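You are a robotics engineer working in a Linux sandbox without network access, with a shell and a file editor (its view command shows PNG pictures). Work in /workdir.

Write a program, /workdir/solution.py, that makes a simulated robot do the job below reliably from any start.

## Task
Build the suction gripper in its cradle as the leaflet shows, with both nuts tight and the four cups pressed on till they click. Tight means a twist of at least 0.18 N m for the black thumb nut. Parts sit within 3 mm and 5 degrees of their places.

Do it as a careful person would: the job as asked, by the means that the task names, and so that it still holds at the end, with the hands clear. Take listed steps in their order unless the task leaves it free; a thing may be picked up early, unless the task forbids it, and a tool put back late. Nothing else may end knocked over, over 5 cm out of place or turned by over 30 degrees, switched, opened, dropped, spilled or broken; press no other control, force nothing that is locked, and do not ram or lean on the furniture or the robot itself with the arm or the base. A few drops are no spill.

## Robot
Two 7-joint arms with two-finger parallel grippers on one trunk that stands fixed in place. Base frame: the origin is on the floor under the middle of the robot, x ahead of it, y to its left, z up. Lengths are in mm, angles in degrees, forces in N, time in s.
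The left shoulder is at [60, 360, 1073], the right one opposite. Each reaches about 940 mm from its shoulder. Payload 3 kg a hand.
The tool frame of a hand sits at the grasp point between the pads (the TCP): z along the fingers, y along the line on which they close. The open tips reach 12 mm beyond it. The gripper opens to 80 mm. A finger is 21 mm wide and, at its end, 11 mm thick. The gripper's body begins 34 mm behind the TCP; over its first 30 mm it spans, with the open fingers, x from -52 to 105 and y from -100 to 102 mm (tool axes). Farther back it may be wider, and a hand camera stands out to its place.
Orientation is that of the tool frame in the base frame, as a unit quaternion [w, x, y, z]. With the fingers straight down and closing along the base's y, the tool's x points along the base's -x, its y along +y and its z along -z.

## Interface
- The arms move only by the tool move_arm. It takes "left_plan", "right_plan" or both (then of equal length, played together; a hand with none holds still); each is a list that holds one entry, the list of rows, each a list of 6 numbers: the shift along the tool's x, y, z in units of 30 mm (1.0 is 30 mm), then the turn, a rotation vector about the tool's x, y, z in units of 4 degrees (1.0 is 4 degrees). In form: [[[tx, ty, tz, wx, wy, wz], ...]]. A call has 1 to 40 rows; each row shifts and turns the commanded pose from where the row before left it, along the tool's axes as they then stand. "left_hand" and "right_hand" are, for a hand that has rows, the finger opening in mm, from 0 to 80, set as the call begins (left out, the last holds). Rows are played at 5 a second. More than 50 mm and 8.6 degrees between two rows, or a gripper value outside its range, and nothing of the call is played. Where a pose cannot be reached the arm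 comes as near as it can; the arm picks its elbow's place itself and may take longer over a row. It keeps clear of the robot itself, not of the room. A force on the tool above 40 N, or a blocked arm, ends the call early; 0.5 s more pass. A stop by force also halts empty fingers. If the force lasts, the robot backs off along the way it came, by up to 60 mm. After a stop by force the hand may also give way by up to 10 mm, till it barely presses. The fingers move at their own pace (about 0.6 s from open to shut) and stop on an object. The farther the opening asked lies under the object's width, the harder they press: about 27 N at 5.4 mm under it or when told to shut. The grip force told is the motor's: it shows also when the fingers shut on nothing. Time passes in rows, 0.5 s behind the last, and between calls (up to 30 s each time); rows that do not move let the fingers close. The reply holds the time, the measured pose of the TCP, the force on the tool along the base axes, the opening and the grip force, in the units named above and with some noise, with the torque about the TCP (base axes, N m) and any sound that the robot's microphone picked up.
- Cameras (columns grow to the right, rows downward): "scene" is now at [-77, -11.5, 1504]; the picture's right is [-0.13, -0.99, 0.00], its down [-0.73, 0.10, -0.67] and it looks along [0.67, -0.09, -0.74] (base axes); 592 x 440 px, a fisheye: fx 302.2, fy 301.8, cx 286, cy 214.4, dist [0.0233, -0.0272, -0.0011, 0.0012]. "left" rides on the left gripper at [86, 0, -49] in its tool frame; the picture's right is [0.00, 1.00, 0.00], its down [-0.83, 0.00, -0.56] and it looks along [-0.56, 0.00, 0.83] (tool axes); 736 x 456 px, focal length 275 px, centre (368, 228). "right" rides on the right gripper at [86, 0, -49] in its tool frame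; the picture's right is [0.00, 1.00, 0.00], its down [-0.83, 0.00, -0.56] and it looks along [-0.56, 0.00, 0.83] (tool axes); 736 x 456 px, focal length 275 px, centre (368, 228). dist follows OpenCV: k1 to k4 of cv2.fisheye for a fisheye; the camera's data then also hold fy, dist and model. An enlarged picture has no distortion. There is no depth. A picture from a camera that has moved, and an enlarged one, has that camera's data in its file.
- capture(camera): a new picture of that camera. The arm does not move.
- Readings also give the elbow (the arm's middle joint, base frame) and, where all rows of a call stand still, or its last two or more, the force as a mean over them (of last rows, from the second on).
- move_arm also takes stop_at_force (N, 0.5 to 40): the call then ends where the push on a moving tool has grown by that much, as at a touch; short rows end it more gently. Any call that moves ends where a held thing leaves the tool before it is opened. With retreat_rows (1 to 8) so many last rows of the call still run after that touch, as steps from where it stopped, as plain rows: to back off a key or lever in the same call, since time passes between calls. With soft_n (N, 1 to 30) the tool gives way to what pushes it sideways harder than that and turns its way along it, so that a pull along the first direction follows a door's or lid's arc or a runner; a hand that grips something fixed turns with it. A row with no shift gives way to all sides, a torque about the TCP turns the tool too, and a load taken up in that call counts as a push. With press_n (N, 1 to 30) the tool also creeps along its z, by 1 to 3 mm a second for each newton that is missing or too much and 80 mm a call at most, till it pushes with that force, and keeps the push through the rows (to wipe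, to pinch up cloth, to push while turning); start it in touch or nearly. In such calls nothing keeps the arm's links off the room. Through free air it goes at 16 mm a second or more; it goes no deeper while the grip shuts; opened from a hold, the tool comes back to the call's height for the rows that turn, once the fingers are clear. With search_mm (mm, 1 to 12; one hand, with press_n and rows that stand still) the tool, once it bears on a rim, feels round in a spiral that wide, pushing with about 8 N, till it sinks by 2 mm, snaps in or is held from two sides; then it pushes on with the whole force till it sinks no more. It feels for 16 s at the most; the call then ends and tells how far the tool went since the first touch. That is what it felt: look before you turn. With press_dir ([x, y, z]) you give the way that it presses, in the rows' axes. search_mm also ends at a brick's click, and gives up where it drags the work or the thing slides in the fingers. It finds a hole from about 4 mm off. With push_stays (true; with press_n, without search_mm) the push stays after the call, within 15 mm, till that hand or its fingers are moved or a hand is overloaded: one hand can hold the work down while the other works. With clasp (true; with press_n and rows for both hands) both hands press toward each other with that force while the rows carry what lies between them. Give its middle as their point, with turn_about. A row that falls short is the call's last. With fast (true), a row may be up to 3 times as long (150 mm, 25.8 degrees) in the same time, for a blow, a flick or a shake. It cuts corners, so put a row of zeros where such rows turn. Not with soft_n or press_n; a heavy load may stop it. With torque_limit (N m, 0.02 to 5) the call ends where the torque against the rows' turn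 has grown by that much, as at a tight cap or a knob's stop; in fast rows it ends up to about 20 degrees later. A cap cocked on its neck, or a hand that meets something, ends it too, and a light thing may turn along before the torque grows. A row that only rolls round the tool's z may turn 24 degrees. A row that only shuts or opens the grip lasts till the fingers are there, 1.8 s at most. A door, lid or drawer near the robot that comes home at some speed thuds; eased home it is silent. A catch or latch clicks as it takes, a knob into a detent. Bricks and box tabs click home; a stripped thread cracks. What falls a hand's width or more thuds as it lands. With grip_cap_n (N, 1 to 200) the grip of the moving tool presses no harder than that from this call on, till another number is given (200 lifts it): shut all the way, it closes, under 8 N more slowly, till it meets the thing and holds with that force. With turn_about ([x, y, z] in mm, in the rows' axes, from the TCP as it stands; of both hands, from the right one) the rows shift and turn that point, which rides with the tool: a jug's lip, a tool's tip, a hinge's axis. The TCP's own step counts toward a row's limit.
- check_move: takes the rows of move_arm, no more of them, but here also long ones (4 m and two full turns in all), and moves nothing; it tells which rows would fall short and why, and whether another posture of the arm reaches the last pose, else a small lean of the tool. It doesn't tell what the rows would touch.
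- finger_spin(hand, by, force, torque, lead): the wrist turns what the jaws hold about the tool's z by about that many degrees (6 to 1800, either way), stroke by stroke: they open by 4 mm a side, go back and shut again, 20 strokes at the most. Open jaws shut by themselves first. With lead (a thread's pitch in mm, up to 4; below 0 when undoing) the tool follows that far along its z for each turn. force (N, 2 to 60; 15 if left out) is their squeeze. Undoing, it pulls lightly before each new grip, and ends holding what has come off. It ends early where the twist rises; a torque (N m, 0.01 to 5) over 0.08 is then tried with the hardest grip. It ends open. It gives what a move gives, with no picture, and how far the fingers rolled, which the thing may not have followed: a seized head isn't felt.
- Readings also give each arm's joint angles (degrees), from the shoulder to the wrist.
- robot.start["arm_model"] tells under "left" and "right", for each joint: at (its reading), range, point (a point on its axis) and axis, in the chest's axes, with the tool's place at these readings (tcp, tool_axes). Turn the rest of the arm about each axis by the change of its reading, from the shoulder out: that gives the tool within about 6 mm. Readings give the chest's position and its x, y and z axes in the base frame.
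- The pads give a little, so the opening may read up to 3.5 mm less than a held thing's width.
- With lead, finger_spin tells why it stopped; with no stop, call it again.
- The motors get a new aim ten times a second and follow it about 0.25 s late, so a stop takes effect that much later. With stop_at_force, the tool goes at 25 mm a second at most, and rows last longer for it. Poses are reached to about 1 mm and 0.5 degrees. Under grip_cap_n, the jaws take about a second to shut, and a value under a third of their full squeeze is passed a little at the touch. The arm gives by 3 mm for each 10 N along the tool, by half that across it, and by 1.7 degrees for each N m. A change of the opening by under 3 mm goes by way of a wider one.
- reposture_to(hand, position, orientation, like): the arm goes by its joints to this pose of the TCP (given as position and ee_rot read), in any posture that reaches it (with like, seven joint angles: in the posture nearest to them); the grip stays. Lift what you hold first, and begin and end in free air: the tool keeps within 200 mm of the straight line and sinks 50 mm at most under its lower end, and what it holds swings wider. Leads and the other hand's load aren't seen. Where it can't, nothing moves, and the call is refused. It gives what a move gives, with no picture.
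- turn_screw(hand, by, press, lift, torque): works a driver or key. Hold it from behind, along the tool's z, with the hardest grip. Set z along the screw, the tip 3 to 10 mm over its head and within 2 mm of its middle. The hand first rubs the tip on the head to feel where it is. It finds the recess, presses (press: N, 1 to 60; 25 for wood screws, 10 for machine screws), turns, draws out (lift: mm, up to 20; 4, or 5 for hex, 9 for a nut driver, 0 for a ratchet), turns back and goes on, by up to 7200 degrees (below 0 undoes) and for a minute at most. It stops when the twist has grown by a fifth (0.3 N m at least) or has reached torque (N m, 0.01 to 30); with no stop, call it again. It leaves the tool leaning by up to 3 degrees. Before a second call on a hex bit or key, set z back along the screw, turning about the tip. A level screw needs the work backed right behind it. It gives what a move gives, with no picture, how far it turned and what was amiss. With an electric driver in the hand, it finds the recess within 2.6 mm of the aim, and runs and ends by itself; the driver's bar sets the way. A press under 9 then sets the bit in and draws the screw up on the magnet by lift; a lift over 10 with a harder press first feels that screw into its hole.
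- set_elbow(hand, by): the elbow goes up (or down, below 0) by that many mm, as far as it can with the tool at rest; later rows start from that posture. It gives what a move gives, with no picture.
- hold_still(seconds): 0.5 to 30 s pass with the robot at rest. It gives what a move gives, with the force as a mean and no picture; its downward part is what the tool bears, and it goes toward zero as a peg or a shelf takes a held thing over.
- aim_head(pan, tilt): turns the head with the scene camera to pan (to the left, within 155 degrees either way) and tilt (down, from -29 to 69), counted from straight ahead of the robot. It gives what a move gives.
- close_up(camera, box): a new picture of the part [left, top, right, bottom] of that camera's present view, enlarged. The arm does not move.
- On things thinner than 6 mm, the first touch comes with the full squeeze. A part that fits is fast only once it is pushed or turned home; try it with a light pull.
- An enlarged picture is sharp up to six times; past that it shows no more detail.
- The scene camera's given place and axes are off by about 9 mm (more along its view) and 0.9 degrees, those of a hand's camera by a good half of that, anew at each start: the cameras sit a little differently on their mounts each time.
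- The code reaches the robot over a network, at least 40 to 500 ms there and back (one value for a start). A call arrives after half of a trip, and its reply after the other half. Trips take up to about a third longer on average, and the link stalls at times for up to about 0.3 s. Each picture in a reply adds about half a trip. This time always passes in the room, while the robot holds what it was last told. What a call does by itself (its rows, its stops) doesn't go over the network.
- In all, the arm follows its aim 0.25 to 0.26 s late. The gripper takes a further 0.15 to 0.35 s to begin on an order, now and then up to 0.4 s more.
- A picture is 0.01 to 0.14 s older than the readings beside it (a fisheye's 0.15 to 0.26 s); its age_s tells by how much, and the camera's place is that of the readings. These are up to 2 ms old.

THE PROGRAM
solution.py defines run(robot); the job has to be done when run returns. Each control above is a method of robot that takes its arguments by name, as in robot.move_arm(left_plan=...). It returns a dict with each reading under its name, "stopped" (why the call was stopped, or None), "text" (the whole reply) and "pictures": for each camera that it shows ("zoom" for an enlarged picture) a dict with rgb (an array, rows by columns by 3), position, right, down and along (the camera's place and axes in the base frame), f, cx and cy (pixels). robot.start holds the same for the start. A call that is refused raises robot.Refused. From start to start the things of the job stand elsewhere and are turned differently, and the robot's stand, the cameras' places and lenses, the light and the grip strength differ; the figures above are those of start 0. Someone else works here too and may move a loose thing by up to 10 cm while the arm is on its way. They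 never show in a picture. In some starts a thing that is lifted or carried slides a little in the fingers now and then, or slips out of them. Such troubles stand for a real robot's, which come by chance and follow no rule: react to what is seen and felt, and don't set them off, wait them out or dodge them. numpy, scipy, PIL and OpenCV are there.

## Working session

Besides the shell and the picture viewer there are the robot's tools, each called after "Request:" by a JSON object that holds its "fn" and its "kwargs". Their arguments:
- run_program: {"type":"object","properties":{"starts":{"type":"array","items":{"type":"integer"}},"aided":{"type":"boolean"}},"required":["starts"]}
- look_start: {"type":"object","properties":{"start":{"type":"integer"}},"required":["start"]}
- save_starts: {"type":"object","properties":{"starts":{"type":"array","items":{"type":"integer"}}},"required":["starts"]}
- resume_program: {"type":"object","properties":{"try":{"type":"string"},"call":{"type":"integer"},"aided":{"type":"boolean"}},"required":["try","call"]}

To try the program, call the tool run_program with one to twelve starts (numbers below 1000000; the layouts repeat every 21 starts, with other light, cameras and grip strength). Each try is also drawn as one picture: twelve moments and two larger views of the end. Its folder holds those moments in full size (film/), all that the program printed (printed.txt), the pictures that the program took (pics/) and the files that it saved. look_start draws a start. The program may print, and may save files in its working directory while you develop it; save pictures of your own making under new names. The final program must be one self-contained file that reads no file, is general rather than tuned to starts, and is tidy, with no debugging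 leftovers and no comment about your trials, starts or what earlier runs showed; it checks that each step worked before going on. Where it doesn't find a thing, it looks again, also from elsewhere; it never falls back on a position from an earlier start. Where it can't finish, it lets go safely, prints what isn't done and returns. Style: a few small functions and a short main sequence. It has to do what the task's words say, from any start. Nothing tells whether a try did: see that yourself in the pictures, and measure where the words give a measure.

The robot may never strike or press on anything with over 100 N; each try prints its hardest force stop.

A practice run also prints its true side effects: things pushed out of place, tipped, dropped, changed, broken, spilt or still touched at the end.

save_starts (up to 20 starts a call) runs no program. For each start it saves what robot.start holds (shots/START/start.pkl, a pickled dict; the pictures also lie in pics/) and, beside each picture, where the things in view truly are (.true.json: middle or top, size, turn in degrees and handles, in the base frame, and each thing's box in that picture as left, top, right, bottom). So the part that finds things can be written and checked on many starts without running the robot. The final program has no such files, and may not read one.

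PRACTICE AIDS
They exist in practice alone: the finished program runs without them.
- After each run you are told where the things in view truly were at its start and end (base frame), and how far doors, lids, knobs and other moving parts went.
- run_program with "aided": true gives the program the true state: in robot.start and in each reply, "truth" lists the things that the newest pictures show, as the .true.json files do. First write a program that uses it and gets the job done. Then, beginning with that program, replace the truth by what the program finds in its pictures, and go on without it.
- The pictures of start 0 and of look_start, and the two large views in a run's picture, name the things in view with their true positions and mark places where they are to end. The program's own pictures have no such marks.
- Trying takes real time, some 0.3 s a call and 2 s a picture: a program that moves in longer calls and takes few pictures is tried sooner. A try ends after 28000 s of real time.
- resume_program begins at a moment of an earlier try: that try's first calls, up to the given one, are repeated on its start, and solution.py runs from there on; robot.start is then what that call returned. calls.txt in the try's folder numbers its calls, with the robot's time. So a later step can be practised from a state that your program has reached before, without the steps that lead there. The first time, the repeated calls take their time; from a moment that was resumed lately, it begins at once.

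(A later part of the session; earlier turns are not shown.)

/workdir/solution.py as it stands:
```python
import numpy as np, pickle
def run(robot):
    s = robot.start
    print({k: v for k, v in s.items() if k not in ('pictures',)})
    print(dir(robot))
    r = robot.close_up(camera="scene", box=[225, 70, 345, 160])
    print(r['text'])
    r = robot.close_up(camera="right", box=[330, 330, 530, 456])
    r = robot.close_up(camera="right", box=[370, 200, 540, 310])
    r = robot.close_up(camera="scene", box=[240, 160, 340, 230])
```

View /workdir/runs/002_start0/film.png

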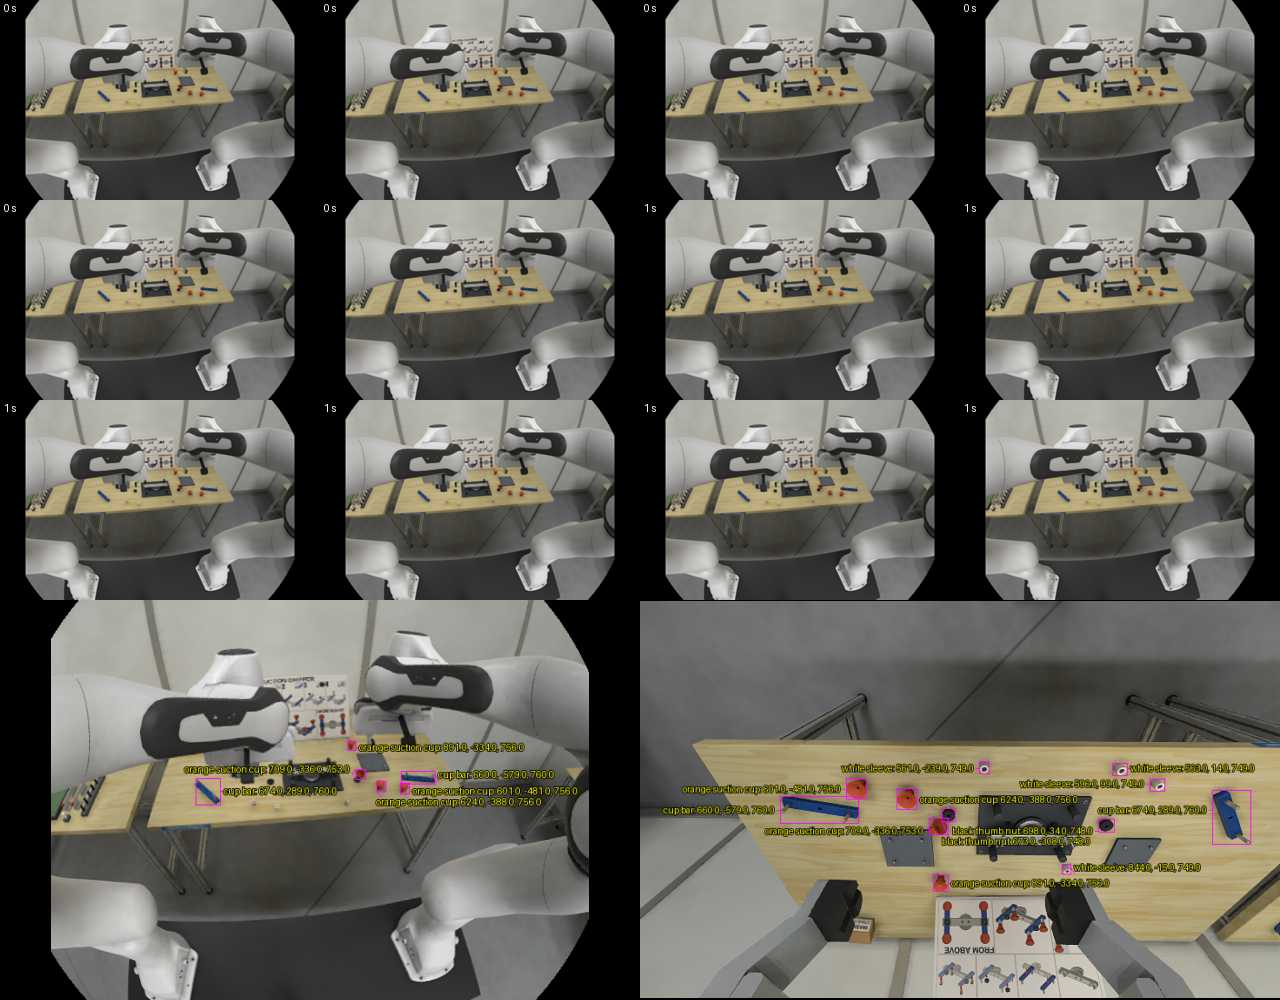

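View /workdir/runs/002_start0/pics/001_zoom.png

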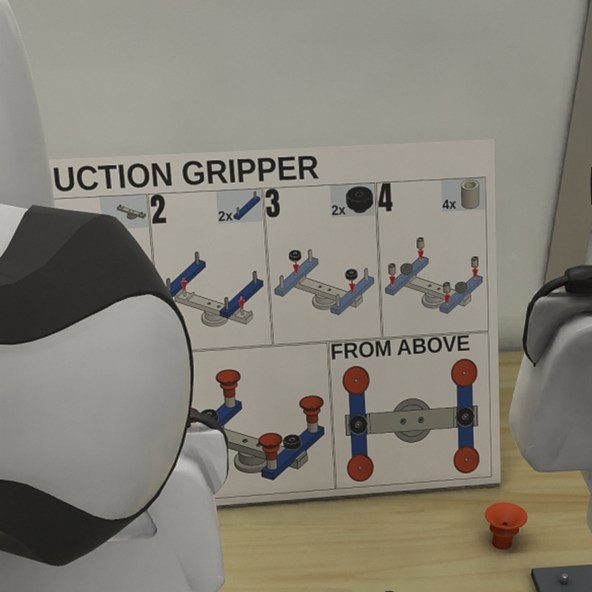

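View /workdir/runs/002_start0/pics/002_zoom.png

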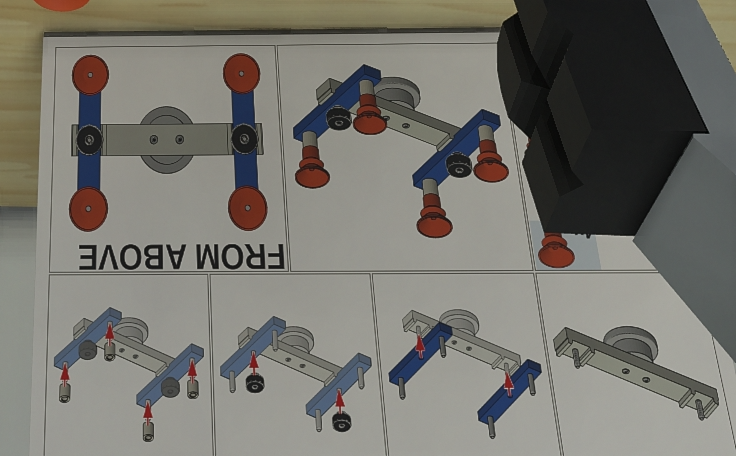

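View /workdir/runs/002_start0/pics/003_zoom.png

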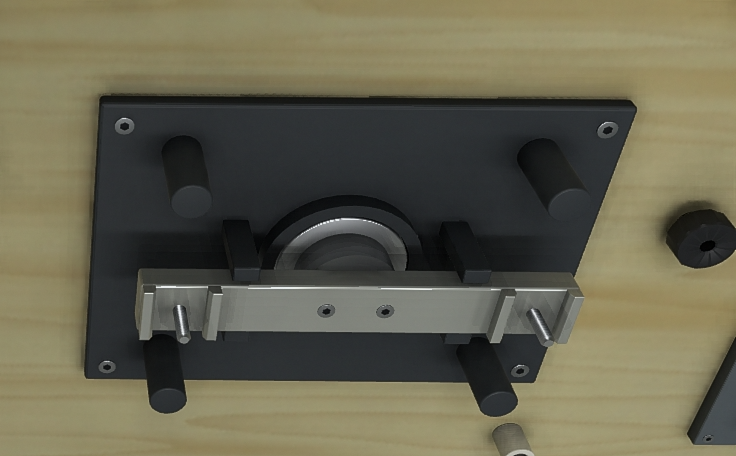

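View /workdir/runs/002_start0/pics/004_zoom.png

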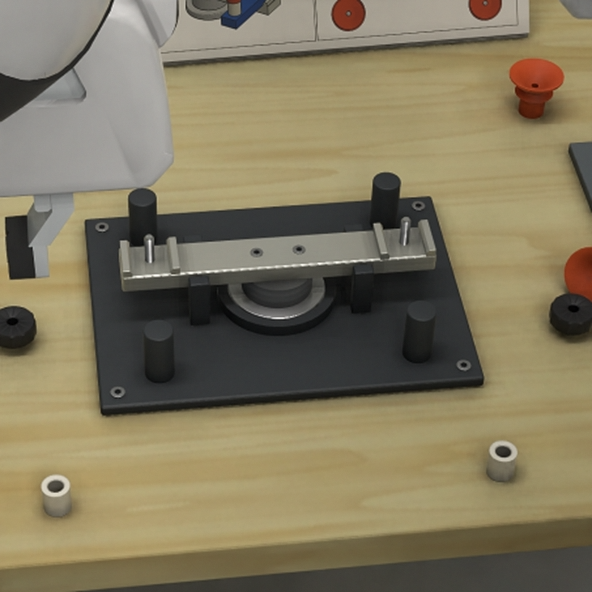

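```bash
cd /workdir; cat > /tmp/lay.py <<'EOF'
import json,glob,pickle
for s in range(20):
    th={}
    for f in glob.glob(f'shots/{s}/pics/*.true.json'):
        for t in json.load(open(f))['things']:
            th[(t['name'],tuple(t['centre']))]=t
    st=pickle.load(open(f'shots/{s}/start.pkl','rb'))
    print('==',s,len(th),st['left_position'],st['right_position'],st['chest position'], st['head pan, tilt'])
    for k in sorted(th):
        t=th[k]; print('   ',t['name'][:14].ljust(14),t['centre'],t['size'],t['yaw'],t['tilt'],t['foot_top_z'][0])
EOF
python3 /tmp/lay.py | sed 's/\.0//g'
```

```text
== 0 12 [406.4, 57.1, 1074.3] [448.4, -283.5, 1103.6] [0, 0.1, 1073] [-7.5, 47.6]
    black thumb nu [673, -308, 748] [28, 28, 17] -85 0 740
    black thumb nu [698, 34, 748] [28, 28, 17] 146 0 740
    cup bar        [660, -579, 760] [22, 150, 40] 169 0 740
    cup bar        [674, 289, 760] [22, 150, 40] -48 0 740
    orange suction [601, -481, 756] [38, 38, 32] -65 0 740
    orange suction [624, -388, 756] [38, 38, 32] 30 0 740
    orange suction [709, -336, 753] [38, 38, 32] 9 70 724
    orange suction [891, -334, 756] [38, 38, 32] 157 0 740
    white sleeve   [561, -239, 749] [16, 16, 18] -101 0 740
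    white sleeve   [563, 14, 749] [16, 16, 18] 140 0 740
    white sleeve   [596, 99, 749] [16, 16, 18] -114 0 740
    white sleeve   [844, -15, 749] [16, 16, 18] -55 0 740
== 1 13 [519.9, 267, 1059.6] [504.9, -180.5, 1001] [0, 0.1, 1073.1] [6.7, 54.3]
    black thumb nu [612, 333, 748] [28, 28, 17] -168 0 740
    black thumb nu [623, -230, 748] [28, 28, 17] -65 0 740
    cup bar        [654, 284, 760] [22, 150, 40] -33 0 740
    cup bar        [680, -96, 760] [22, 150, 40] -89 0 740
    gripper beam   [714, 83, 775] [192, 60, 55] -90 0 748
    orange suction [702, -305, 756] [38, 38, 32] -87 0 740
    orange suction [855, -89, 756] [38, 38, 32] -85 0 740
    orange suction [875, -304, 756] [38, 38, 32] 3 0 740
    orange suction [885, -171, 756] [38, 38, 32] -5 0 740
    white sleeve   [599, 34, 749] [16, 16, 18] 48 0 740
    white sleeve   [633, 437, 749] [16, 16, 18] 156 0 740
    white sleeve   [756, 232, 749] [16, 16, 18] -132 0 740
    white sleeve   [789, 335, 757] [16, 16, 18] 117 0 748
== 2 13 [503.1, 117.5, 1061.4] [489.7, -277.5, 1006.6] [0, -0, 1072.9] [6.1, 42.3]
    black thumb nu [620, 87, 748] [28, 28, 17] -55 0 740
    black thumb nu [718, -465, 748] [28, 28, 17] 86 0 740
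    cup bar        [643, 253, 760] [22, 150, 40] -147 0 740
    cup bar        [649, -239, 760] [22, 150, 40] -83 0 740
    gripper beam   [714, -59, 775] [192, 60, 55] -90 0 748
    orange suction [561, -366, 756] [38, 38, 32] 87 0 740
    orange suction [561, -111, 756] [38, 38, 32] -90 0 740
    orange suction [675, -405, 756] [38, 38, 32] 78 0 740
    orange suction [842, -229, 756] [38, 38, 32] -161 0 740
    white sleeve   [599, 43, 749] [16, 16, 18] 121 0 740
    white sleeve   [600, 194, 749] [16, 16, 18] -91 0 740
    white sleeve   [785, 205, 757] [16, 16, 18] -133 0 748
    white sleeve   [828, 194, 757] [16, 16, 18] 147 0 748
== 3 13 [588.7, 197.5, 1036.2] [529.9, -242.8, 1066.2] [-0.1, -0, 1072.9] [22.9, 54.8]
    black thumb nu [620, -256, 748] [28, 28, 17] -123 0 740
    black thumb nu [813, 156, 748] [28, 28, 17] 20 0 740
    cup bar        [674, -163, 760] [22, 150, 40] -85 0 740
    cup bar        [885, 334, 760] [22, 150, 40] 170 0 740
    gripper beam   [714, 12, 775] [192, 60, 55] -90 0 748
    orange suction [549, -228, 756] [38, 38, 32] -177 0 740
    orange suction [560, -18, 756] [38, 38, 32] -123 0 740
    orange suction [729, -280, 764] [38, 38, 32] -51 0 748
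    orange suction [903, -218, 756] [38, 38, 32] -37 0 740
    white sleeve   [587, 262, 749] [16, 16, 18] -13 0 740
    white sleeve   [605, 93, 747] [16, 16, 18] -86 90 737
    white sleeve   [609, 152, 749] [16, 16, 18] -53 0 740
    white sleeve   [655, 335, 749] [16, 16, 18] 35 0 740
== 4 13 [560.4, 218.5, 1065.9] [609.8, -225.2, 1042.4] [0.1, -0, 1073.3] [4.1, 53.1]
    black thumb nu [646, 163, 748] [28, 28, 17] 5 0 740
    black thumb nu [793, -382, 748] [28, 28, 17] 105 0 740
    cup bar        [645, 263, 760] [22, 150, 40] 51 0 740
    cup bar        [647, -177, 760] [22, 150, 40] -97 0 740
    gripper beam   [714, 12, 775] [192, 60, 55] -90 0 748
    orange suction [580, -60, 756] [38, 38, 32] 158 0 740
    orange suction [653, -360, 756] [38, 38, 32] -1 0 740
    orange suction [740, -247, 764] [38, 38, 32] -72 0 748
    orange suction [860, -152, 756] [38, 38, 32] -53 0 740
    white sleeve   [559, 269, 749] [16, 16, 18] -131 0 740
    white sleeve   [709, 369, 749] [16, 16, 18] -103 0 740
    white sleeve   [781, 249, 757] [16, 16, 18] -33 0 748
    white sleeve   [828, 123, 749] [16, 16, 18] -93 0 740
== 5 13 [606.9, 268.9, 1050.9] [573.9, -303.1, 1002.3] [0, 0.2, 1073.1] [-6.7, 41.3]
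    black thumb nu [639, 345, 748] [28, 28, 17] 103 0 740
    black thumb nu [691, -437, 748] [28, 28, 17] 27 0 740
    cup bar        [631, -182, 760] [22, 150, 40] -162 0 740
    cup bar        [657, 191, 760] [22, 150, 40] -112 0 740
    gripper beam   [749, -23, 775] [192, 60, 55] -90 0 748
    orange suction [705, -363, 756] [38, 38, 32] 133 0 740
    orange suction [753, -227, 756] [38, 38, 32] 92 0 740
    orange suction [895, -197, 756] [38, 38, 32] 89 0 740
    orange suction [926, -397, 756] [38, 38, 32] -138 0 740
    white sleeve   [612, -48, 749] [16, 16, 18] -132 0 740
    white sleeve   [764, 128, 749] [16, 16, 18] 57 0 740
    white sleeve   [847, 343, 749] [16, 16, 18] -110 0 740
    white sleeve   [903, 151, 749] [16, 16, 18] 5 0 740
== 6 13 [442.4, 280.5, 1075.5] [583.7, -142.1, 1009.3] [-0, -0, 1072.9] [-16.9, 53.2]
    black thumb nu [610, -53, 748] [28, 28, 17] 125 0 740
    black thumb nu [631, 184, 748] [28, 28, 17] -44 0 740
    cup bar        [663, 247, 760] [22, 150, 40] 45 0 740
    cup bar        [666, -143, 760] [22, 150, 40] -99 0 740
    gripper beam   [749, 47, 775] [192, 60, 55] -90 0 748
    orange suction [650, -264, 756] [38, 38, 32] -121 0 740
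    orange suction [663, -346, 756] [38, 38, 32] 68 0 740
    orange suction [757, -378, 756] [38, 38, 32] -177 0 740
    orange suction [819, -224, 764] [38, 38, 32] 93 0 748
    white sleeve   [612, 225, 749] [16, 16, 18] -86 0 740
    white sleeve   [677, 146, 757] [16, 16, 18] 157 0 748
    white sleeve   [762, 406, 749] [16, 16, 18] -35 0 740
    white sleeve   [847, 167, 747] [16, 16, 18] -63 90 737
== 7 13 [683.4, 128.3, 1040.2] [464.9, -309.2, 1008.5] [0, 0.1, 1073.1] [-17.4, 39.8]
    black thumb nu [650, -412, 748] [28, 28, 17] 127 0 740
    black thumb nu [744, 32, 748] [28, 28, 17] 77 0 740
    cup bar        [677, 146, 760] [22, 150, 40] 169 0 740
    cup bar        [684, -304, 760] [22, 150, 40] -90 0 740
    gripper beam   [714, -129, 775] [192, 60, 55] -90 0 748
    orange suction [623, -493, 756] [38, 38, 32] -33 0 740
    orange suction [834, -258, 756] [38, 38, 32] -35 0 740
    orange suction [860, -410, 753] [38, 38, 32] 87 70 724
    orange suction [921, -493, 756] [38, 38, 32] -93 0 740
    white sleeve   [563, -93, 749] [16, 16, 18] -71 0 740
    white sleeve   [827, 43, 749] [16, 16, 18] 124 0 740
    white sleeve   [827, 235, 749] [16, 16, 18] 94 0 740
    white sleeve   [875, 71, 749] [16, 16, 18] -78 0 740
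== 8 13 [659.2, 149.6, 1029.9] [535.2, -342.9, 1077.2] [0.1, -0.1, 1073] [-9.6, 51.9]
    black thumb nu [641, 275, 748] [28, 28, 17] 82 0 740
    black thumb nu [919, -389, 748] [28, 28, 17] 13 0 740
    cup bar        [621, 141, 760] [22, 150, 40] 140 0 740
    cup bar        [623, -246, 760] [22, 150, 40] -109 0 740
    gripper beam   [714, -59, 775] [192, 60, 55] -90 0 748
    orange suction [602, -401, 756] [38, 38, 32] -20 0 740
    orange suction [743, -440, 756] [38, 38, 32] -98 0 740
    orange suction [816, -213, 756] [38, 38, 32] 88 0 740
    orange suction [878, -257, 756] [38, 38, 32] -35 0 740
    white sleeve   [571, 173, 749] [16, 16, 18] 83 0 740
    white sleeve   [615, 44, 749] [16, 16, 18] 31 0 740
    white sleeve   [724, 108, 749] [16, 16, 18] -158 0 740
    white sleeve   [848, 317, 749] [16, 16, 18] 128 0 740
== 9 13 [505.6, 323, 1012.4] [522.2, -168.1, 1071.3] [-0, -0.1, 1073] [-20.3, 51.7]
    black thumb nu [604, -306, 748] [28, 28, 17] -30 0 740
    black thumb nu [871, 338, 748] [28, 28, 17] -152 0 740
    cup bar        [582, -140, 760] [22, 150, 40] 177 0 740
    cup bar        [616, 369, 760] [22, 150, 40] -130 0 740
    gripper beam   [714, 12, 775] [192, 60, 55] -90 0 748
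    orange suction [679, -328, 756] [38, 38, 32] -111 0 740
    orange suction [717, -445, 756] [38, 38, 32] -44 0 740
    orange suction [786, -243, 764] [38, 38, 32] 85 0 748
    orange suction [899, -277, 756] [38, 38, 32] 95 0 740
    white sleeve   [567, 102, 749] [16, 16, 18] 171 0 740
    white sleeve   [661, 187, 749] [16, 16, 18] 179 0 740
    white sleeve   [711, 445, 749] [16, 16, 18] 119 0 740
    white sleeve   [814, 200, 749] [16, 16, 18] -32 0 740
== 10 13 [503.9, 311.8, 1050.9] [508.4, -129.6, 1106.7] [0, 0, 1073] [12.6, 50.8]
    black thumb nu [557, -38, 748] [28, 28, 17] 64 0 740
    black thumb nu [760, 394, 748] [28, 28, 17] 23 0 740
    cup bar        [608, 235, 760] [22, 150, 40] 25 0 740
    cup bar        [639, -223, 760] [22, 150, 40] 175 0 740
    gripper beam   [714, 12, 775] [192, 60, 55] -90 0 748
    orange suction [556, -295, 756] [38, 38, 32] -160 0 740
    orange suction [564, -116, 756] [38, 38, 32] 99 0 740
    orange suction [832, -426, 756] [38, 38, 32] -179 0 740
    orange suction [919, -226, 756] [38, 38, 32] 1 0 740
    white sleeve   [595, 131, 749] [16, 16, 18] -146 0 740
    white sleeve   [679, 339, 749] [16, 16, 18] -105 0 740
    white sleeve   [728, 204, 749] [16, 16, 18] 159 0 740
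    white sleeve   [925, 287, 749] [16, 16, 18] 115 0 740
== 11 13 [570.3, 231.9, 1008.7] [536.9, -299.9, 1030] [0.1, -0.1, 1073] [-21.1, 48.7]
    black thumb nu [553, 14, 748] [28, 28, 17] 78 0 740
    black thumb nu [848, -247, 748] [28, 28, 17] 48 0 740
    cup bar        [625, -219, 760] [22, 150, 40] 107 0 740
    cup bar        [666, 160, 760] [22, 150, 40] 59 0 740
    gripper beam   [714, -59, 775] [192, 60, 55] -90 0 748
    orange suction [648, -387, 756] [38, 38, 32] -126 0 740
    orange suction [714, -446, 756] [38, 38, 32] 147 0 740
    orange suction [754, -236, 756] [38, 38, 32] 7 0 740
    orange suction [900, -371, 756] [38, 38, 32] -49 0 740
    white sleeve   [590, 43, 749] [16, 16, 18] -60 0 740
    white sleeve   [667, 297, 749] [16, 16, 18] 121 0 740
    white sleeve   [672, 244, 749] [16, 16, 18] -14 0 740
    white sleeve   [894, 298, 749] [16, 16, 18] 155 0 740
== 12 13 [548.8, 339, 1047.8] [599.7, -205.4, 1058.8] [-0, -0, 1072.9] [27.1, 37.4]
    black thumb nu [607, -207, 748] [28, 28, 17] -84 0 740
    black thumb nu [622, 270, 748] [28, 28, 17] 117 0 740
    cup bar        [655, 440, 760] [22, 150, 40] 31 0 740
    cup bar        [741, -113, 760] [22, 150, 40] -72 0 740
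    gripper beam   [714, 83, 775] [192, 60, 55] -90 0 748
    orange suction [586, -58, 756] [38, 38, 32] 172 0 740
    orange suction [599, -301, 756] [38, 38, 32] 75 0 740
    orange suction [883, -122, 756] [38, 38, 32] 49 0 740
    orange suction [931, -205, 756] [38, 38, 32] 126 0 740
    white sleeve   [549, 227, 749] [16, 16, 18] -67 0 740
    white sleeve   [612, 176, 749] [16, 16, 18] 164 0 740
    white sleeve   [718, 241, 749] [16, 16, 18] 18 0 740
    white sleeve   [781, 370, 757] [16, 16, 18] -75 0 748
== 13 13 [655, 217.3, 1101.8] [565.5, -209, 1064.8] [-0, -0, 1073] [-9.9, 49.1]
    black thumb nu [579, -103, 748] [28, 28, 17] 155 0 740
    black thumb nu [675, 220, 748] [28, 28, 17] 20 0 740
    cup bar        [641, 86, 760] [22, 150, 40] -78 0 740
    cup bar        [723, -248, 760] [22, 150, 40] -65 0 740
    gripper beam   [714, -59, 775] [192, 60, 55] -90 0 748
    orange suction [608, -343, 756] [38, 38, 32] -64 0 740
    orange suction [668, -481, 756] [38, 38, 32] 71 0 740
    orange suction [842, -468, 756] [38, 38, 32] -165 0 740
    orange suction [863, -250, 756] [38, 38, 32] 42 0 740
    white sleeve   [556, -15, 749] [16, 16, 18] -48 0 740
    white sleeve   [598, 240, 749] [16, 16, 18] -162 0 740
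    white sleeve   [715, 336, 749] [16, 16, 18] -65 0 740
    white sleeve   [913, 118, 749] [16, 16, 18] -141 0 740
== 14 13 [592.1, 362.2, 1078.3] [500.2, -207.6, 1034.2] [-0.1, -0.1, 1073.1] [5, 37.4]
    black thumb nu [587, 344, 748] [28, 28, 17] -63 0 740
    black thumb nu [596, -220, 748] [28, 28, 17] 56 0 740
    cup bar        [561, 193, 760] [22, 150, 40] -168 0 740
    cup bar        [599, -116, 760] [22, 150, 40] 34 0 740
    gripper beam   [714, 12, 775] [192, 60, 55] -90 0 748
    orange suction [629, -390, 756] [38, 38, 32] 4 0 740
    orange suction [694, -248, 756] [38, 38, 32] -4 0 740
    orange suction [837, -131, 756] [38, 38, 32] 47 0 740
    orange suction [871, -314, 756] [38, 38, 32] -152 0 740
    white sleeve   [686, 169, 749] [16, 16, 18] -34 0 740
    white sleeve   [715, 200, 749] [16, 16, 18] -1 0 740
    white sleeve   [770, 122, 757] [16, 16, 18] -103 0 748
    white sleeve   [795, 288, 757] [16, 16, 18] 80 0 748
== 15 13 [614.3, 237.4, 1036.6] [599.7, -255.7, 1088.1] [0, -0.1, 1073] [-7.5, 50.6]
    black thumb nu [775, -417, 748] [28, 28, 17] 128 0 740
    black thumb nu [814, 149, 748] [28, 28, 17] -105 0 740
    cup bar        [638, -160, 760] [22, 150, 40] -126 0 740
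    cup bar        [661, 200, 760] [22, 150, 40] -72 0 740
    gripper beam   [714, 12, 775] [192, 60, 55] -90 0 748
    orange suction [586, -249, 756] [38, 38, 32] -10 0 740
    orange suction [624, -336, 756] [38, 38, 32] -179 0 740
    orange suction [724, -380, 756] [38, 38, 32] 71 0 740
    orange suction [904, -223, 756] [38, 38, 32] 114 0 740
    white sleeve   [564, 221, 749] [16, 16, 18] -149 0 740
    white sleeve   [588, 263, 749] [16, 16, 18] 122 0 740
    white sleeve   [628, 278, 749] [16, 16, 18] 22 0 740
    white sleeve   [885, 260, 749] [16, 16, 18] -130 0 740
== 16 13 [474.9, 347, 1110.1] [613.6, -37.9, 1011.3] [0, 0.1, 1072.8] [9.4, 52.3]
    black thumb nu [574, -75, 748] [28, 28, 17] 93 0 740
    black thumb nu [718, 289, 748] [28, 28, 17] -133 0 740
    cup bar        [616, 13, 760] [22, 150, 40] 12 0 740
    cup bar        [705, 480, 760] [22, 150, 40] -40 0 740
    gripper beam   [749, 118, 775] [192, 60, 55] -90 0 748
    orange suction [674, -127, 756] [38, 38, 32] 0 0 740
    orange suction [700, -282, 756] [38, 38, 32] -83 0 740
    orange suction [707, -65, 756] [38, 38, 32] 157 0 740
    orange suction [796, -282, 756] [38, 38, 32] -119 0 740
    white sleeve   [662, 303, 749] [16, 16, 18] 35 0 740
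    white sleeve   [688, 379, 749] [16, 16, 18] -41 0 740
    white sleeve   [852, 389, 757] [16, 16, 18] 113 0 748
    white sleeve   [900, 270, 749] [16, 16, 18] 113 0 740
== 17 13 [423.6, 339, 1041.9] [408.8, -36.9, 1067.8] [-0, 0, 1073] [13.4, 47.8]
    black thumb nu [563, 318, 748] [28, 28, 17] 127 0 740
    black thumb nu [695, -82, 748] [28, 28, 17] 163 0 740
    cup bar        [600, -97, 760] [22, 150, 40] -160 0 740
    cup bar        [648, 467, 760] [22, 150, 40] 5 0 740
    gripper beam   [714, 83, 775] [192, 60, 55] -90 0 748
    orange suction [565, -195, 756] [38, 38, 32] -9 0 740
    orange suction [647, -250, 756] [38, 38, 32] 40 0 740
    orange suction [760, -116, 756] [38, 38, 32] 8 0 740
    orange suction [849, -81, 756] [38, 38, 32] 38 0 740
    white sleeve   [587, 48, 749] [16, 16, 18] -126 0 740
    white sleeve   [820, 344, 757] [16, 16, 18] 117 0 748
    white sleeve   [824, 197, 749] [16, 16, 18] -27 0 740
    white sleeve   [946, 422, 749] [16, 16, 18] 157 0 740
== 18 12 [494.6, 246.7, 1110.3] [498.4, -217, 1070.9] [-0, -0.1, 1072.8] [22.1, 22.2]
    black thumb nu [588, 86, 748] [28, 28, 17] 90 0 740
    black thumb nu [699, -265, 748] [28, 28, 17] 88 0 740
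    cup bar        [681, -158, 760] [22, 150, 40] 140 0 740
    cup bar        [730, 425, 760] [22, 150, 40] 24 0 740
    orange suction [631, -313, 756] [38, 38, 32] 151 0 740
    orange suction [742, -200, 756] [38, 38, 32] 127 0 740
    orange suction [844, -92, 756] [38, 38, 32] -62 0 740
    orange suction [921, -287, 756] [38, 38, 32] 134 0 740
    white sleeve   [595, 211, 749] [16, 16, 18] -141 0 740
    white sleeve   [621, 158, 749] [16, 16, 18] 105 0 740
    white sleeve   [754, 235, 749] [16, 16, 18] -91 0 740
    white sleeve   [863, 205, 749] [16, 16, 18] -85 0 740
== 19 13 [556.6, 263.3, 1019.3] [568.3, -272.5, 1099.8] [0, -0, 1073.1] [-7.2, 51.9]
    black thumb nu [584, -222, 748] [28, 28, 17] 180 0 740
    black thumb nu [651, 248, 748] [28, 28, 17] -30 0 740
    cup bar        [642, -329, 760] [22, 150, 40] -112 0 740
    cup bar        [790, 277, 760] [22, 150, 40] 94 0 740
    gripper beam   [714, 83, 775] [192, 60, 55] -90 0 748
    orange suction [564, -50, 756] [38, 38, 32] -116 0 740
    orange suction [612, -4, 756] [38, 38, 32] -85 0 740
    orange suction [789, -32, 764] [38, 38, 32] 42 0 748
    orange suction [901, -120, 756] [38, 38, 32] -83 0 740
    white sleeve   [594, 286, 749] [16, 16, 18] 151 0 740
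    white sleeve   [620, 340, 749] [16, 16, 18] -76 0 740
    white sleeve   [697, 424, 749] [16, 16, 18] -42 0 740
    white sleeve   [700, 364, 749] [16, 16, 18] -29 0 740
```

```bash
cd /workdir; cat > /tmp/m.py <<'EOF'
import cv2,numpy as np,pickle
ims=[]
for s in range(20):
    st=pickle.load(open(f'shots/{s}/start.pkl','rb'))
    im=st['pictures']['scene']['rgb'][60:290,70:520,::-1].copy()
    cv2.putText(im,str(s),(5,20),0,0.7,(0,0,255),2)
    ims.append(im)
rows=[np.hstack(ims[i:i+4]) for i in range(0,20,4)]
cv2.imwrite('/tmp/m.png',np.vstack(rows))
print({k:(v if k!='rgb' else v.shape) for k,v in st['pictures']['left'].items()})
print({k:(v if k!='rgb' else v.shape) for k,v in st['pictures']['scene'].items()})
EOF
python3 /tmp/m.py
```

```text
{'position': array([ 471.5,  262.1, 1067.6]), 'right': array([0.e+00, 1.e+00, 6.e-04]), 'down': array([ 8.279e-01, -3.000e-04,  5.609e-01]), 'along': array([ 5.609e-01,  5.000e-04, -8.279e-01]), 'f': 274.7, 'cx': 368.0, 'cy': 228.0, 'age_s': 0.051, 'rgb': (456, 736, 3)}
{'position': array([ -81.6,  -10.4, 1497.5]), 'right': array([-0.1249, -0.9922,  0.    ]), 'down': array([-0.7806,  0.0983, -0.6172]), 'along': array([ 0.6124, -0.0771, -0.7868]), 'f': 302.2, 'cx': 286.0, 'cy': 214.4, 'fy': 301.8, 'dist': array([ 0.0233, -0.0272, -0.0011,  0.0012]), 'model': 'fisheye', 'age_s': 0.208, 'rgb': (440, 592, 3)}
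```

View /tmp/m.png

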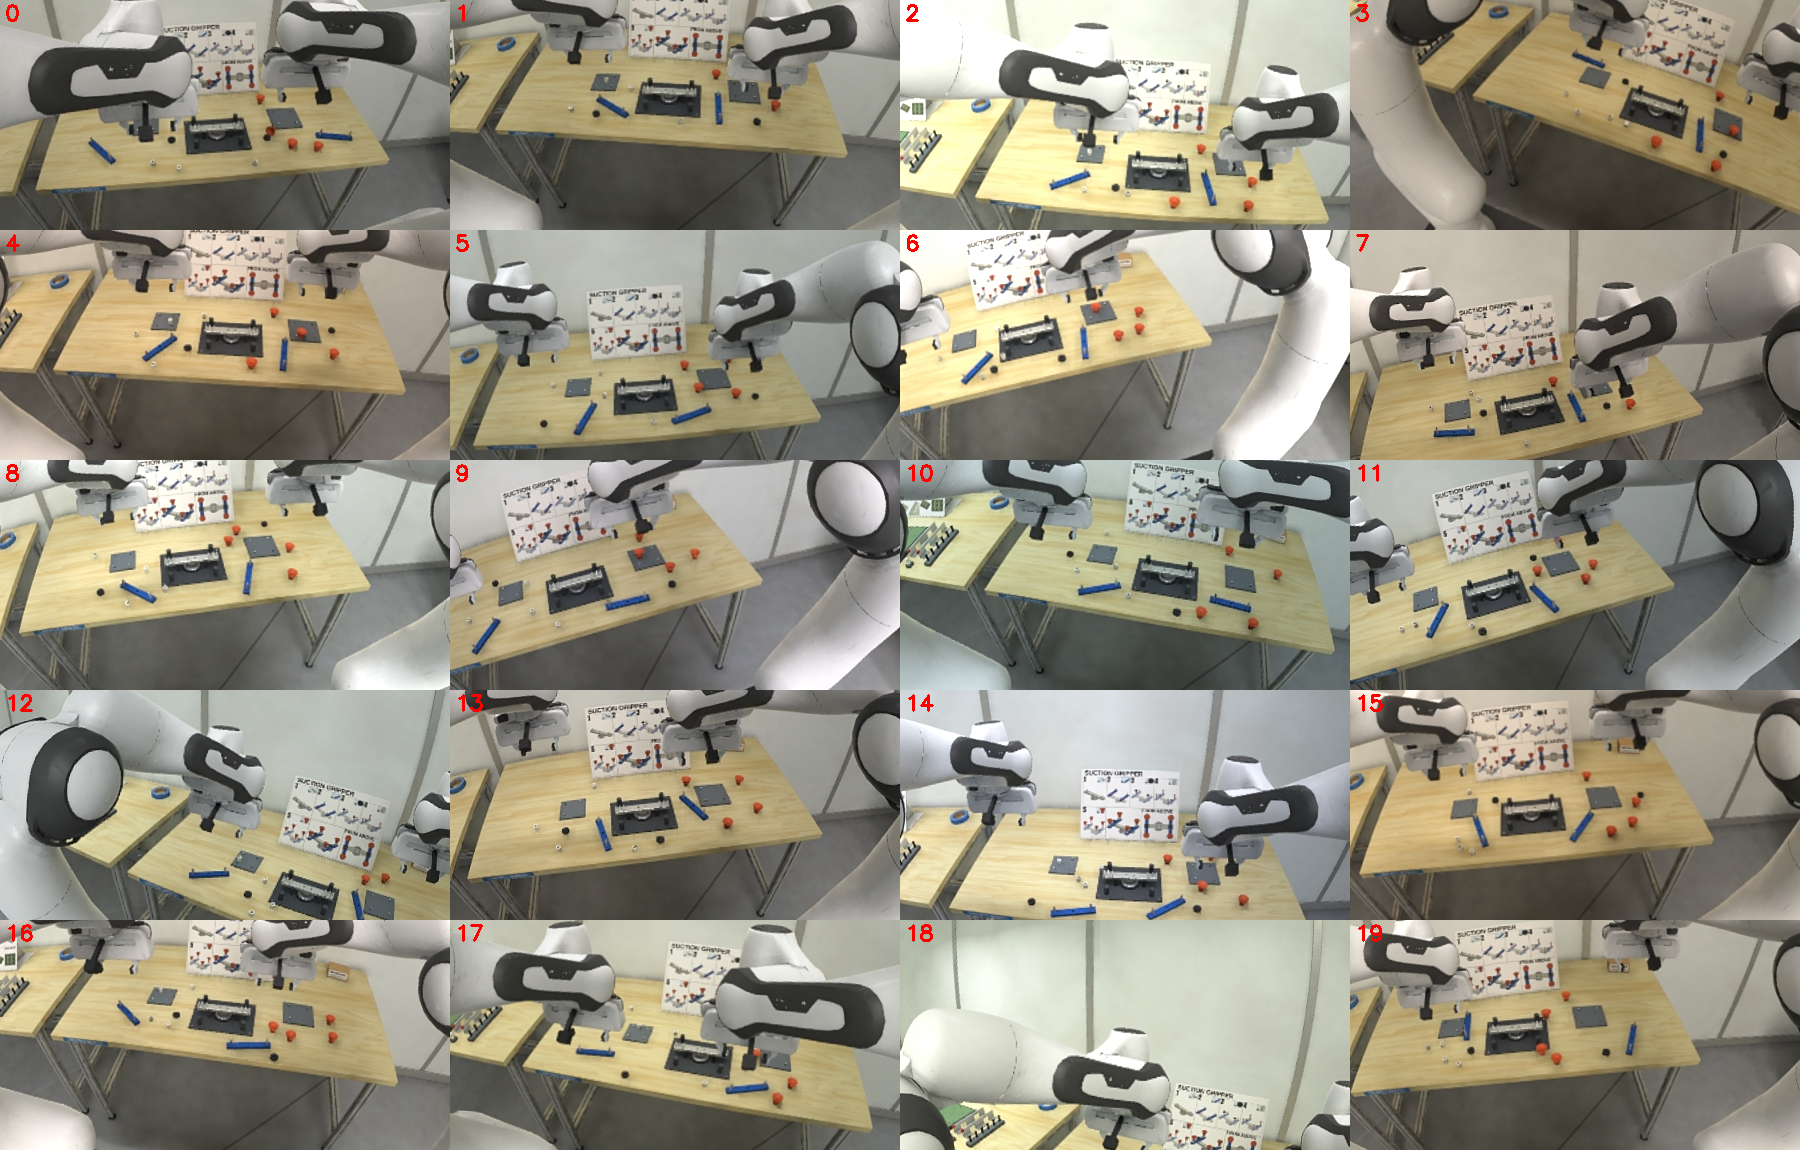

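```bash
mkdir -p /workdir/dev && cd /workdir; cat > dev/lib0.py <<'EOF'
import time, pickle
import numpy as np, cv2
from scipy.spatial.transform import Rotation as Rot
DOWN = np.array([[-1.,0,0],[0,1,0],[0,0,-1]])
def rz(a): return Rot.from_euler('z',a,degrees=True).as_matrix()
def ry(a): return Rot.from_euler('y',a,degrees=True).as_matrix()
def rx(a): return Rot.from_euler('x',a,degrees=True).as_matrix()
class B:
    def __init__(s, robot):
        s.r=robot; s.last=robot.start
    def pose(s,h):
        q=s.last[h+'_ee_rot']
        return np.array(s.last[h+'_position'],float), Rot.from_quat([q[1],q[2],q[3],q[0]]).as_matrix()
    def call(s,name,**k):
        t=time.time()
        r=getattr(s.r,name)(**k)
        if 'left_position' in r: s.last=r
        return r
    def rows(s,h,p,R,step=40,turn=8):
        p0,R0=s.pose(h)
        rv=Rot.from_matrix(R0.T@R).as_rotvec()
        n=int(max(1,np.ceil(np.linalg.norm(p-p0)/step),np.ceil(np.degrees(np.linalg.norm(rv))/turn)))
        out=[]
        for i in range(n):
            Ri=R0@Rot.from_rotvec(rv*i/n).as_matrix()
            out.append([float(v) for v in np.r_[Ri.T@(p-p0)/n/30,np.degrees(rv)/n/4]])
        return out
    def go(s,h,p,R=None,grip=None,step=40,turn=8,still=0,**k):
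        if R is None: R=s.pose(h)[1]
        p=np.array(p,float)
        rows=s.rows(h,p,R,step,turn)+[[0]*6]*still
        while rows:
            a={h+'_plan':[rows[:40]]}; rows=rows[40:]
            if grip is not None: a[h+'_hand']=grip
            r=s.call('move_arm',**a,**k)
            if r['stopped']: break
        p1,R1=s.pose(h)
        print('go',h,p.round(1),'err',(p1-p).round(1),np.degrees(Rot.from_matrix(R1@R.T).as_rotvec()).round(2),'F',r[h+'_contact_force'],'op',r[h+'_opening'],r[h+'_finger_force'],r['stopped'],'t',r['clock'],list(r.get('pictures',{})))
        return r
    def look_pose(s,target,dist,yaw=0,elev=56):
        R=rz(yaw)@ry(elev-55.9)@DOWN
        along=R@np.array([-0.561,0,0.828])
        return np.array(target)-dist*along-R@np.array([86,0,-49.]),R
    def zoom(s,h,P,mm):
        p,R=s.pose(h); c=p+R@np.array([86,0,-49.])
        A=R@np.array([[0,1,0],[-0.828,0,-0.561],[-0.561,0,0.828]]).T
        q=A.T@(np.array(P)-c); u=368+274.7*q[0]/q[2]; v=228+274.7*q[1]/q[2]; w=274.7*mm/q[2]/2
        box=[int(max(0,u-w*1.6)),int(max(0,v-w)),int(min(736,u+w*1.6)),int(min(456,v+w))]
        return s.call('close_up',camera=h,box=box)
EOF
cat dev/lib0.py > solution.py; cat >> solution.py <<'EOF'
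def run(robot):
    b=B(robot)
    r=b.go('left',[450,350,1050],DOWN)
    print(r['text']); print(r.keys())
    # leaflet
    p,R=b.look_pose([1040,-130,880],330,0,15); b.go('right',p,R)
    r=b.call('capture',camera='right'); print(r['text'], r.keys())
    r=b.call('close_up',camera='right',box=[200,100,536,330]); print(r['text'], r.keys(), {k:v for k,v in r['pictures']['zoom'].items() if k!='rgb'})
    for P,mm,yaw,el,d in [([714,-129,790],150,0,56,230),([714,-205,800],50,0,56,200),([714,-205,800],50,0,25,230),([714,-129,790],150,0,88,200),([660,-579,755],110,0,56,200),([660,-579,755],110,0,25,260),([624,-388,756],50,0,56,180),([624,-388,756],50,0,20,260),([700,-330,756],80,0,56,180),([561,-239,749],30,0,56,180),([790,-390,749],120,0,56,200)]:
        p,R=b.look_pose(P,d,yaw,el); b.go('right',p,R)
        b.zoom('right',P,mm)
EOF
python3 -c "
exec(open('dev/lib0.py').read())
b=B.__new__(B)
for P,mm,yaw,el,d in [([1040,-130,880],0,0,15,330),([714,-129,790],150,0,56,230),([714,-205,800],50,0,56,200),([714,-205,800],50,0,25,230),([714,-129,790],150,0,88,200),([660,-579,755],110,0,56,200),([660,-579,755],110,0,25,260),([624,-388,756],50,0,56,180),([624,-388,756],50,0,20,260),([700,-330,756],80,0,56,180),([561,-239,749],30,0,56,180),([790,-390,749],120,0,56,200)]:
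    p,R=b.look_pose(P,d,yaw,el); print(p.round(),R[:,2].round(2), (p+R@[86,0,-49]).round())
"
```

```text
[ 818. -130.  985.] [ 0.65  0.   -0.76] [ 721. -130.  965.]
[ 671. -129.  932.] [-0.  0. -1.] [ 585. -129.  981.]
[ 688. -205.  917.] [-0.  0. -1.] [ 602. -205.  966.]
[ 604. -205.  899.] [ 0.51  0.   -0.86] [ 505. -205.  897.]
[ 754. -129.  903.] [-0.53  0.   -0.85] [ 707. -129.  990.]
[ 634. -579.  872.] [-0.  0. -1.] [ 548. -579.  921.]
[ 523. -579.  867.] [ 0.51  0.   -0.86] [ 424. -579.  865.]
[ 609. -388.  856.] [-0.  0. -1.] [ 523. -388.  905.]
[ 478. -388.  856.] [ 0.59  0.   -0.81] [ 380. -388.  845.]
[ 685. -330.  856.] [-0.  0. -1.] [ 599. -330.  905.]
[ 546. -239.  849.] [-0.  0. -1.] [ 460. -239.  898.]
[ 764. -390.  866.] [-0.  0. -1.] [ 678. -390.  915.]
```

Request:
{"fn": "run_program", "kwargs": {"starts": [0], "aided": true}}

```text
start 0: the program ran to its end; ended at 33 s after 26 calls; force stops 0; side effects: none; picture: runs/003_start0/film.png
truly, at the start (base frame, mm): cup bar middle [674.0, 289.0, 760.0], turned -48.0 degrees; white sleeve middle [596.0, 99.0, 749.0], turned -114.0 degrees; white sleeve middle [561.0, -239.0, 749.0], turned -101.0 degrees; cup bar middle [660.0, -579.0, 760.0], turned 169.0 degrees; white sleeve middle [844.0, -15.0, 749.0], turned -55.0 degrees; white sleeve middle [563.0, 14.0, 749.0], turned 140.0 degrees; black thumb nut middle [698.0, 34.0, 748.0], turned 146.0 degrees; orange suction cup middle [891.0, -334.0, 756.0], turned 157.0 degrees; orange suction cup middle [624.0, -388.0, 756.0], turned 30.0 degrees; black thumb nut middle [673.0, -308.0, 748.0], turned -85.0 degrees; orange suction cup middle [601.0, -481.0, 756.0], turned -65.0 degrees; orange suction cup middle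 [709.0, -336.0, 753.0], turned 9.0 degrees
truly, at the end (base frame, mm): cup bar middle [674.0, 289.0, 760.0], turned -48.0 degrees; white sleeve middle [596.0, 99.0, 749.0], turned -114.0 degrees; white sleeve middle [561.0, -239.0, 749.0], turned -101.0 degrees; cup bar middle [660.0, -579.0, 760.0], turned 169.0 degrees; white sleeve middle [844.0, -15.0, 749.0], turned -55.0 degrees; white sleeve middle [563.0, 14.0, 749.0], turned 140.0 degrees; black thumb nut middle [698.0, 34.0, 748.0], turned 146.0 degrees; orange suction cup middle [891.0, -334.0, 756.0], turned 157.0 degrees; orange suction cup middle [624.0, -388.0, 756.0], turned 30.0 degrees; black thumb nut middle [673.0, -308.0, 748.0], turned -85.0 degrees; orange suction cup middle [601.0, -481.0, 756.0], turned -65.0 degrees; orange suction cup middle [709.0, -336.0, 753.0], turned 9.0 degrees; gripper beam middle [714.0, -129.0, 775.0], turned -90.0 degrees; gripper leaflet middle [1065.0, -139.0, 873.0], turned -88.0 degrees; washer carton middle [1124.0, -609.0, 765.0], turned -99.0 degrees
 z of: [260.0, -170.0]
chest position: [0.0, -0.1, 1073.0]
chest axes: [[1.0, 0.0001, 0.0], [-0.0001, 1.0, 0.0002], [0.0, -0.0002, 1.0]]
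head pan, tilt: [-7.5, 47.6]
dict_keys(['stopped', 'text', 'clock', 'left_position', 'left_ee_rot', 'left_contact_force', 'left_moment', 'left_opening', 'left_finger_force', 'left_joint angles', 'left_elbow', 'right_position', 'right_ee_rot', 'right_contact_force', 'right_moment', 'right_opening', 'right_finger_force', 'right_joint angles', 'right_elbow', "left joints allow a turn about the tool's z of", 'chest position', 'chest axes', 'head pan, tilt', 'truth', 'pictures'])
go right [ 818.3 -130.   984.6] err [-2.6 -1.   0.1] [-0.11  0.4  -0.04] F [0.0, -1.0, 0.6] op 80.0 0.1 None t 5.1 []
taken dict_keys(['stopped', 'text', 'taken', 'truth', 'pictures'])
1.98 times; it has an f, cx and cy of its own dict_keys(['stopped', 'text', '1.98 times; it has an f, cx and cy of its own', 'truth', 'pictures']) {'position': array([ 718.4, -130.9,  965.5]), 'right': array([-0.0013,  1.    , -0.0018]), 'down': array([0.2621, 0.0021, 0.9651]), 'along': array([ 9.651e-01,  8.000e-04, -2.621e-01]), 'f': 544.6, 'cx': 368.0, 'cy': 253.8, 'age_s': 0.065}
go right [ 671.2 -129.   931.5] err [ 1.6  1.6 -1.1] [ 0.11 -0.44 -0.23] F [-0.4, 0.1, -0.3] op 80.0 0.0 None t 7.7 []
go right [ 688.  -205.   916.6] err [ 1.  -0.6  2.2] [ 0.11  0.01 -0.11] F [-0.3, 0.3, -0.6] op 80.0 0.0 None t 9.5 []
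go right [ 604.4 -205.   899.3] err [-0.  -0.9 -2. ] [-0.06  0.05  0.22] F [1.2, -0.5, 0.5] op 80.0 0.2 None t 11.5 []
go right [ 753.8 -129.   902.7] err [-17.6  -7.3  -1. ] [-0.08 -6.92  0.14] F [0.3, -0.7, -0.5] op 80.0 0.1 None t 14.5 []
go right [ 634.  -579.   871.6] err [ 2.6 -1.4  1.5] [0.23 0.24 0.23] F [-0.6, 0.9, 0.4] op 80.0 0.0 None t 18.2 []
go right [ 523.2 -579.   866.9] err [-0.7  1.  -1. ] [-0.55  0.05 -0.15] F [-0.1, 1.0, 0.4] op 80.0 0.0 None t 20.0 []
go right [ 609.2 -388.   856.1] err [-0.7  2.   1.2] [-0.   -0.33 -0.23] F [-0.1, -0.2, 0.3] op 80.0 0.1 None t 22.2 []
go right [ 478.  -388.   855.6] err [ 0.9 -1.5 -0.4] [ 0.11 -0.1   0.4 ] F [0.7, 0.0, 0.1] op 80.0 0.1 None t 26.2 []
go right [ 685.2 -330.   856.1] err [-0.8 -2.3  0.3] [ 0.11  0.36 -0.  ] F [-0.5, -0.6, 0.8] op 80.0 0.0 None t 28.4 []
go right [ 546.2 -239.   849.1] err [ 0.1 -1.2 -2.5] [ 0.34 -0.1  -0.  ] F [-1.1, 0.8, 0.0] op 80.0 0.1 None t 30.4 []
go right [ 764.  -390.   865.6] err [-0.3  3.2 -0.1] [-0.    0.01 -0.34] F [-0.1, 0.7, 0.3] op 80.0 0.1 None t 32.8 []
```

```bash
cd /workdir; head -20 runs/003_start0/printed.txt; ls runs/003_start0/pics | tr '\n' ' '; cat > dev/mont.py <<'EOF'
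import sys,cv2,numpy as np
out=sys.argv[1]; cols=int(sys.argv[2]); sc=float(sys.argv[3]); fs=sys.argv[4:]
ims=[cv2.imread(f) for f in fs]
ims=[cv2.resize(i,None,fx=sc,fy=sc,interpolation=cv2.INTER_AREA) for i in ims]
H=max(i.shape[0] for i in ims);W=max(i.shape[1] for i in ims)
rows=(len(ims)+cols-1)//cols
M=np.zeros((rows*H,cols*W,3),np.uint8)
for k,(i,f) in enumerate(zip(ims,fs)):
    cv2.putText(i,f.split('/')[-1][:-4],(3,14),0,0.5,(255,0,255),1)
    M[k//cols*H:k//cols*H+i.shape[0],k%cols*W:k%cols*W+i.shape[1]]=i
cv2.imwrite(out,M)
EOF
cd runs/003_start0/pics; Z=($(ls *zoom.png)); python3 /workdir/dev/mont.py /tmp/a.png 2 1 ${Z[@]:0:6}; python3 /workdir/dev/mont.py /tmp/b.png 2 1 ${Z[@]:6:6}
```

```text
go left [ 450.  350. 1050.] err [-1.3  1.1 -1.3] [-0.23  0.    0.  ] F [-0.2, -0.1, 1.0] op 79.7 0.1 None t 2.3 []
clock: 2.3
left_position: [448.7, 351.1, 1048.7]
left_ee_rot: [0.0, 0.0, 1.0, -0.002]
left_contact_force: [-0.2, -0.1, 1.0]
left_moment: [0.01, 0.01, 0.02]
left_opening: 79.7
left_finger_force: 0.1
left_joint angles: [-18.3, -27.9, 18.7, 148.8, 10.4, 58.3, -7.2]
left_elbow: [-5.6, 311.2, 1391.1]
right_position: [448.4, -283.7, 1103.6]
right_ee_rot: [0.0, 0.0, 1.0, 0.0]
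right_contact_force: [0.4, 0.5, 0.6]
right_moment: [-0.03, 0.01, 0.0]
right_opening: 80.0
right_finger_force: 0.0
right_joint angles: [5.6, -28.3, 4.9, 142.0, 2.5, 66.2, 8.9]
right_elbow: [-15.3, -362.6, 1391.7]
left joints allow a turn about the tool's z of: [260.0, -170.0]
chest position: [0.0, -0.1, 1073.0]
000_left.json 000_left.png 000_right.json 000_right.png 000_scene.json 000_scene.png 004_right.json 004_right.png 005_zoom.json 005_zoom.png 007_zoom.json 007_zoom.png 009_zoom.json 009_zoom.png 012_zoom.json 012_zoom.png 014_zoom.json 014_zoom.png 017_zoom.json 017_zoom.png 019_zoom.json 019_zoom.png 021_zoom.json 021_zoom.png 024_zoom.json 024_zoom.png 026_zoom.json 026_zoom.png 028_zoom.json 028_zoom.png 031_zoom.json 031_zoom.png 
```

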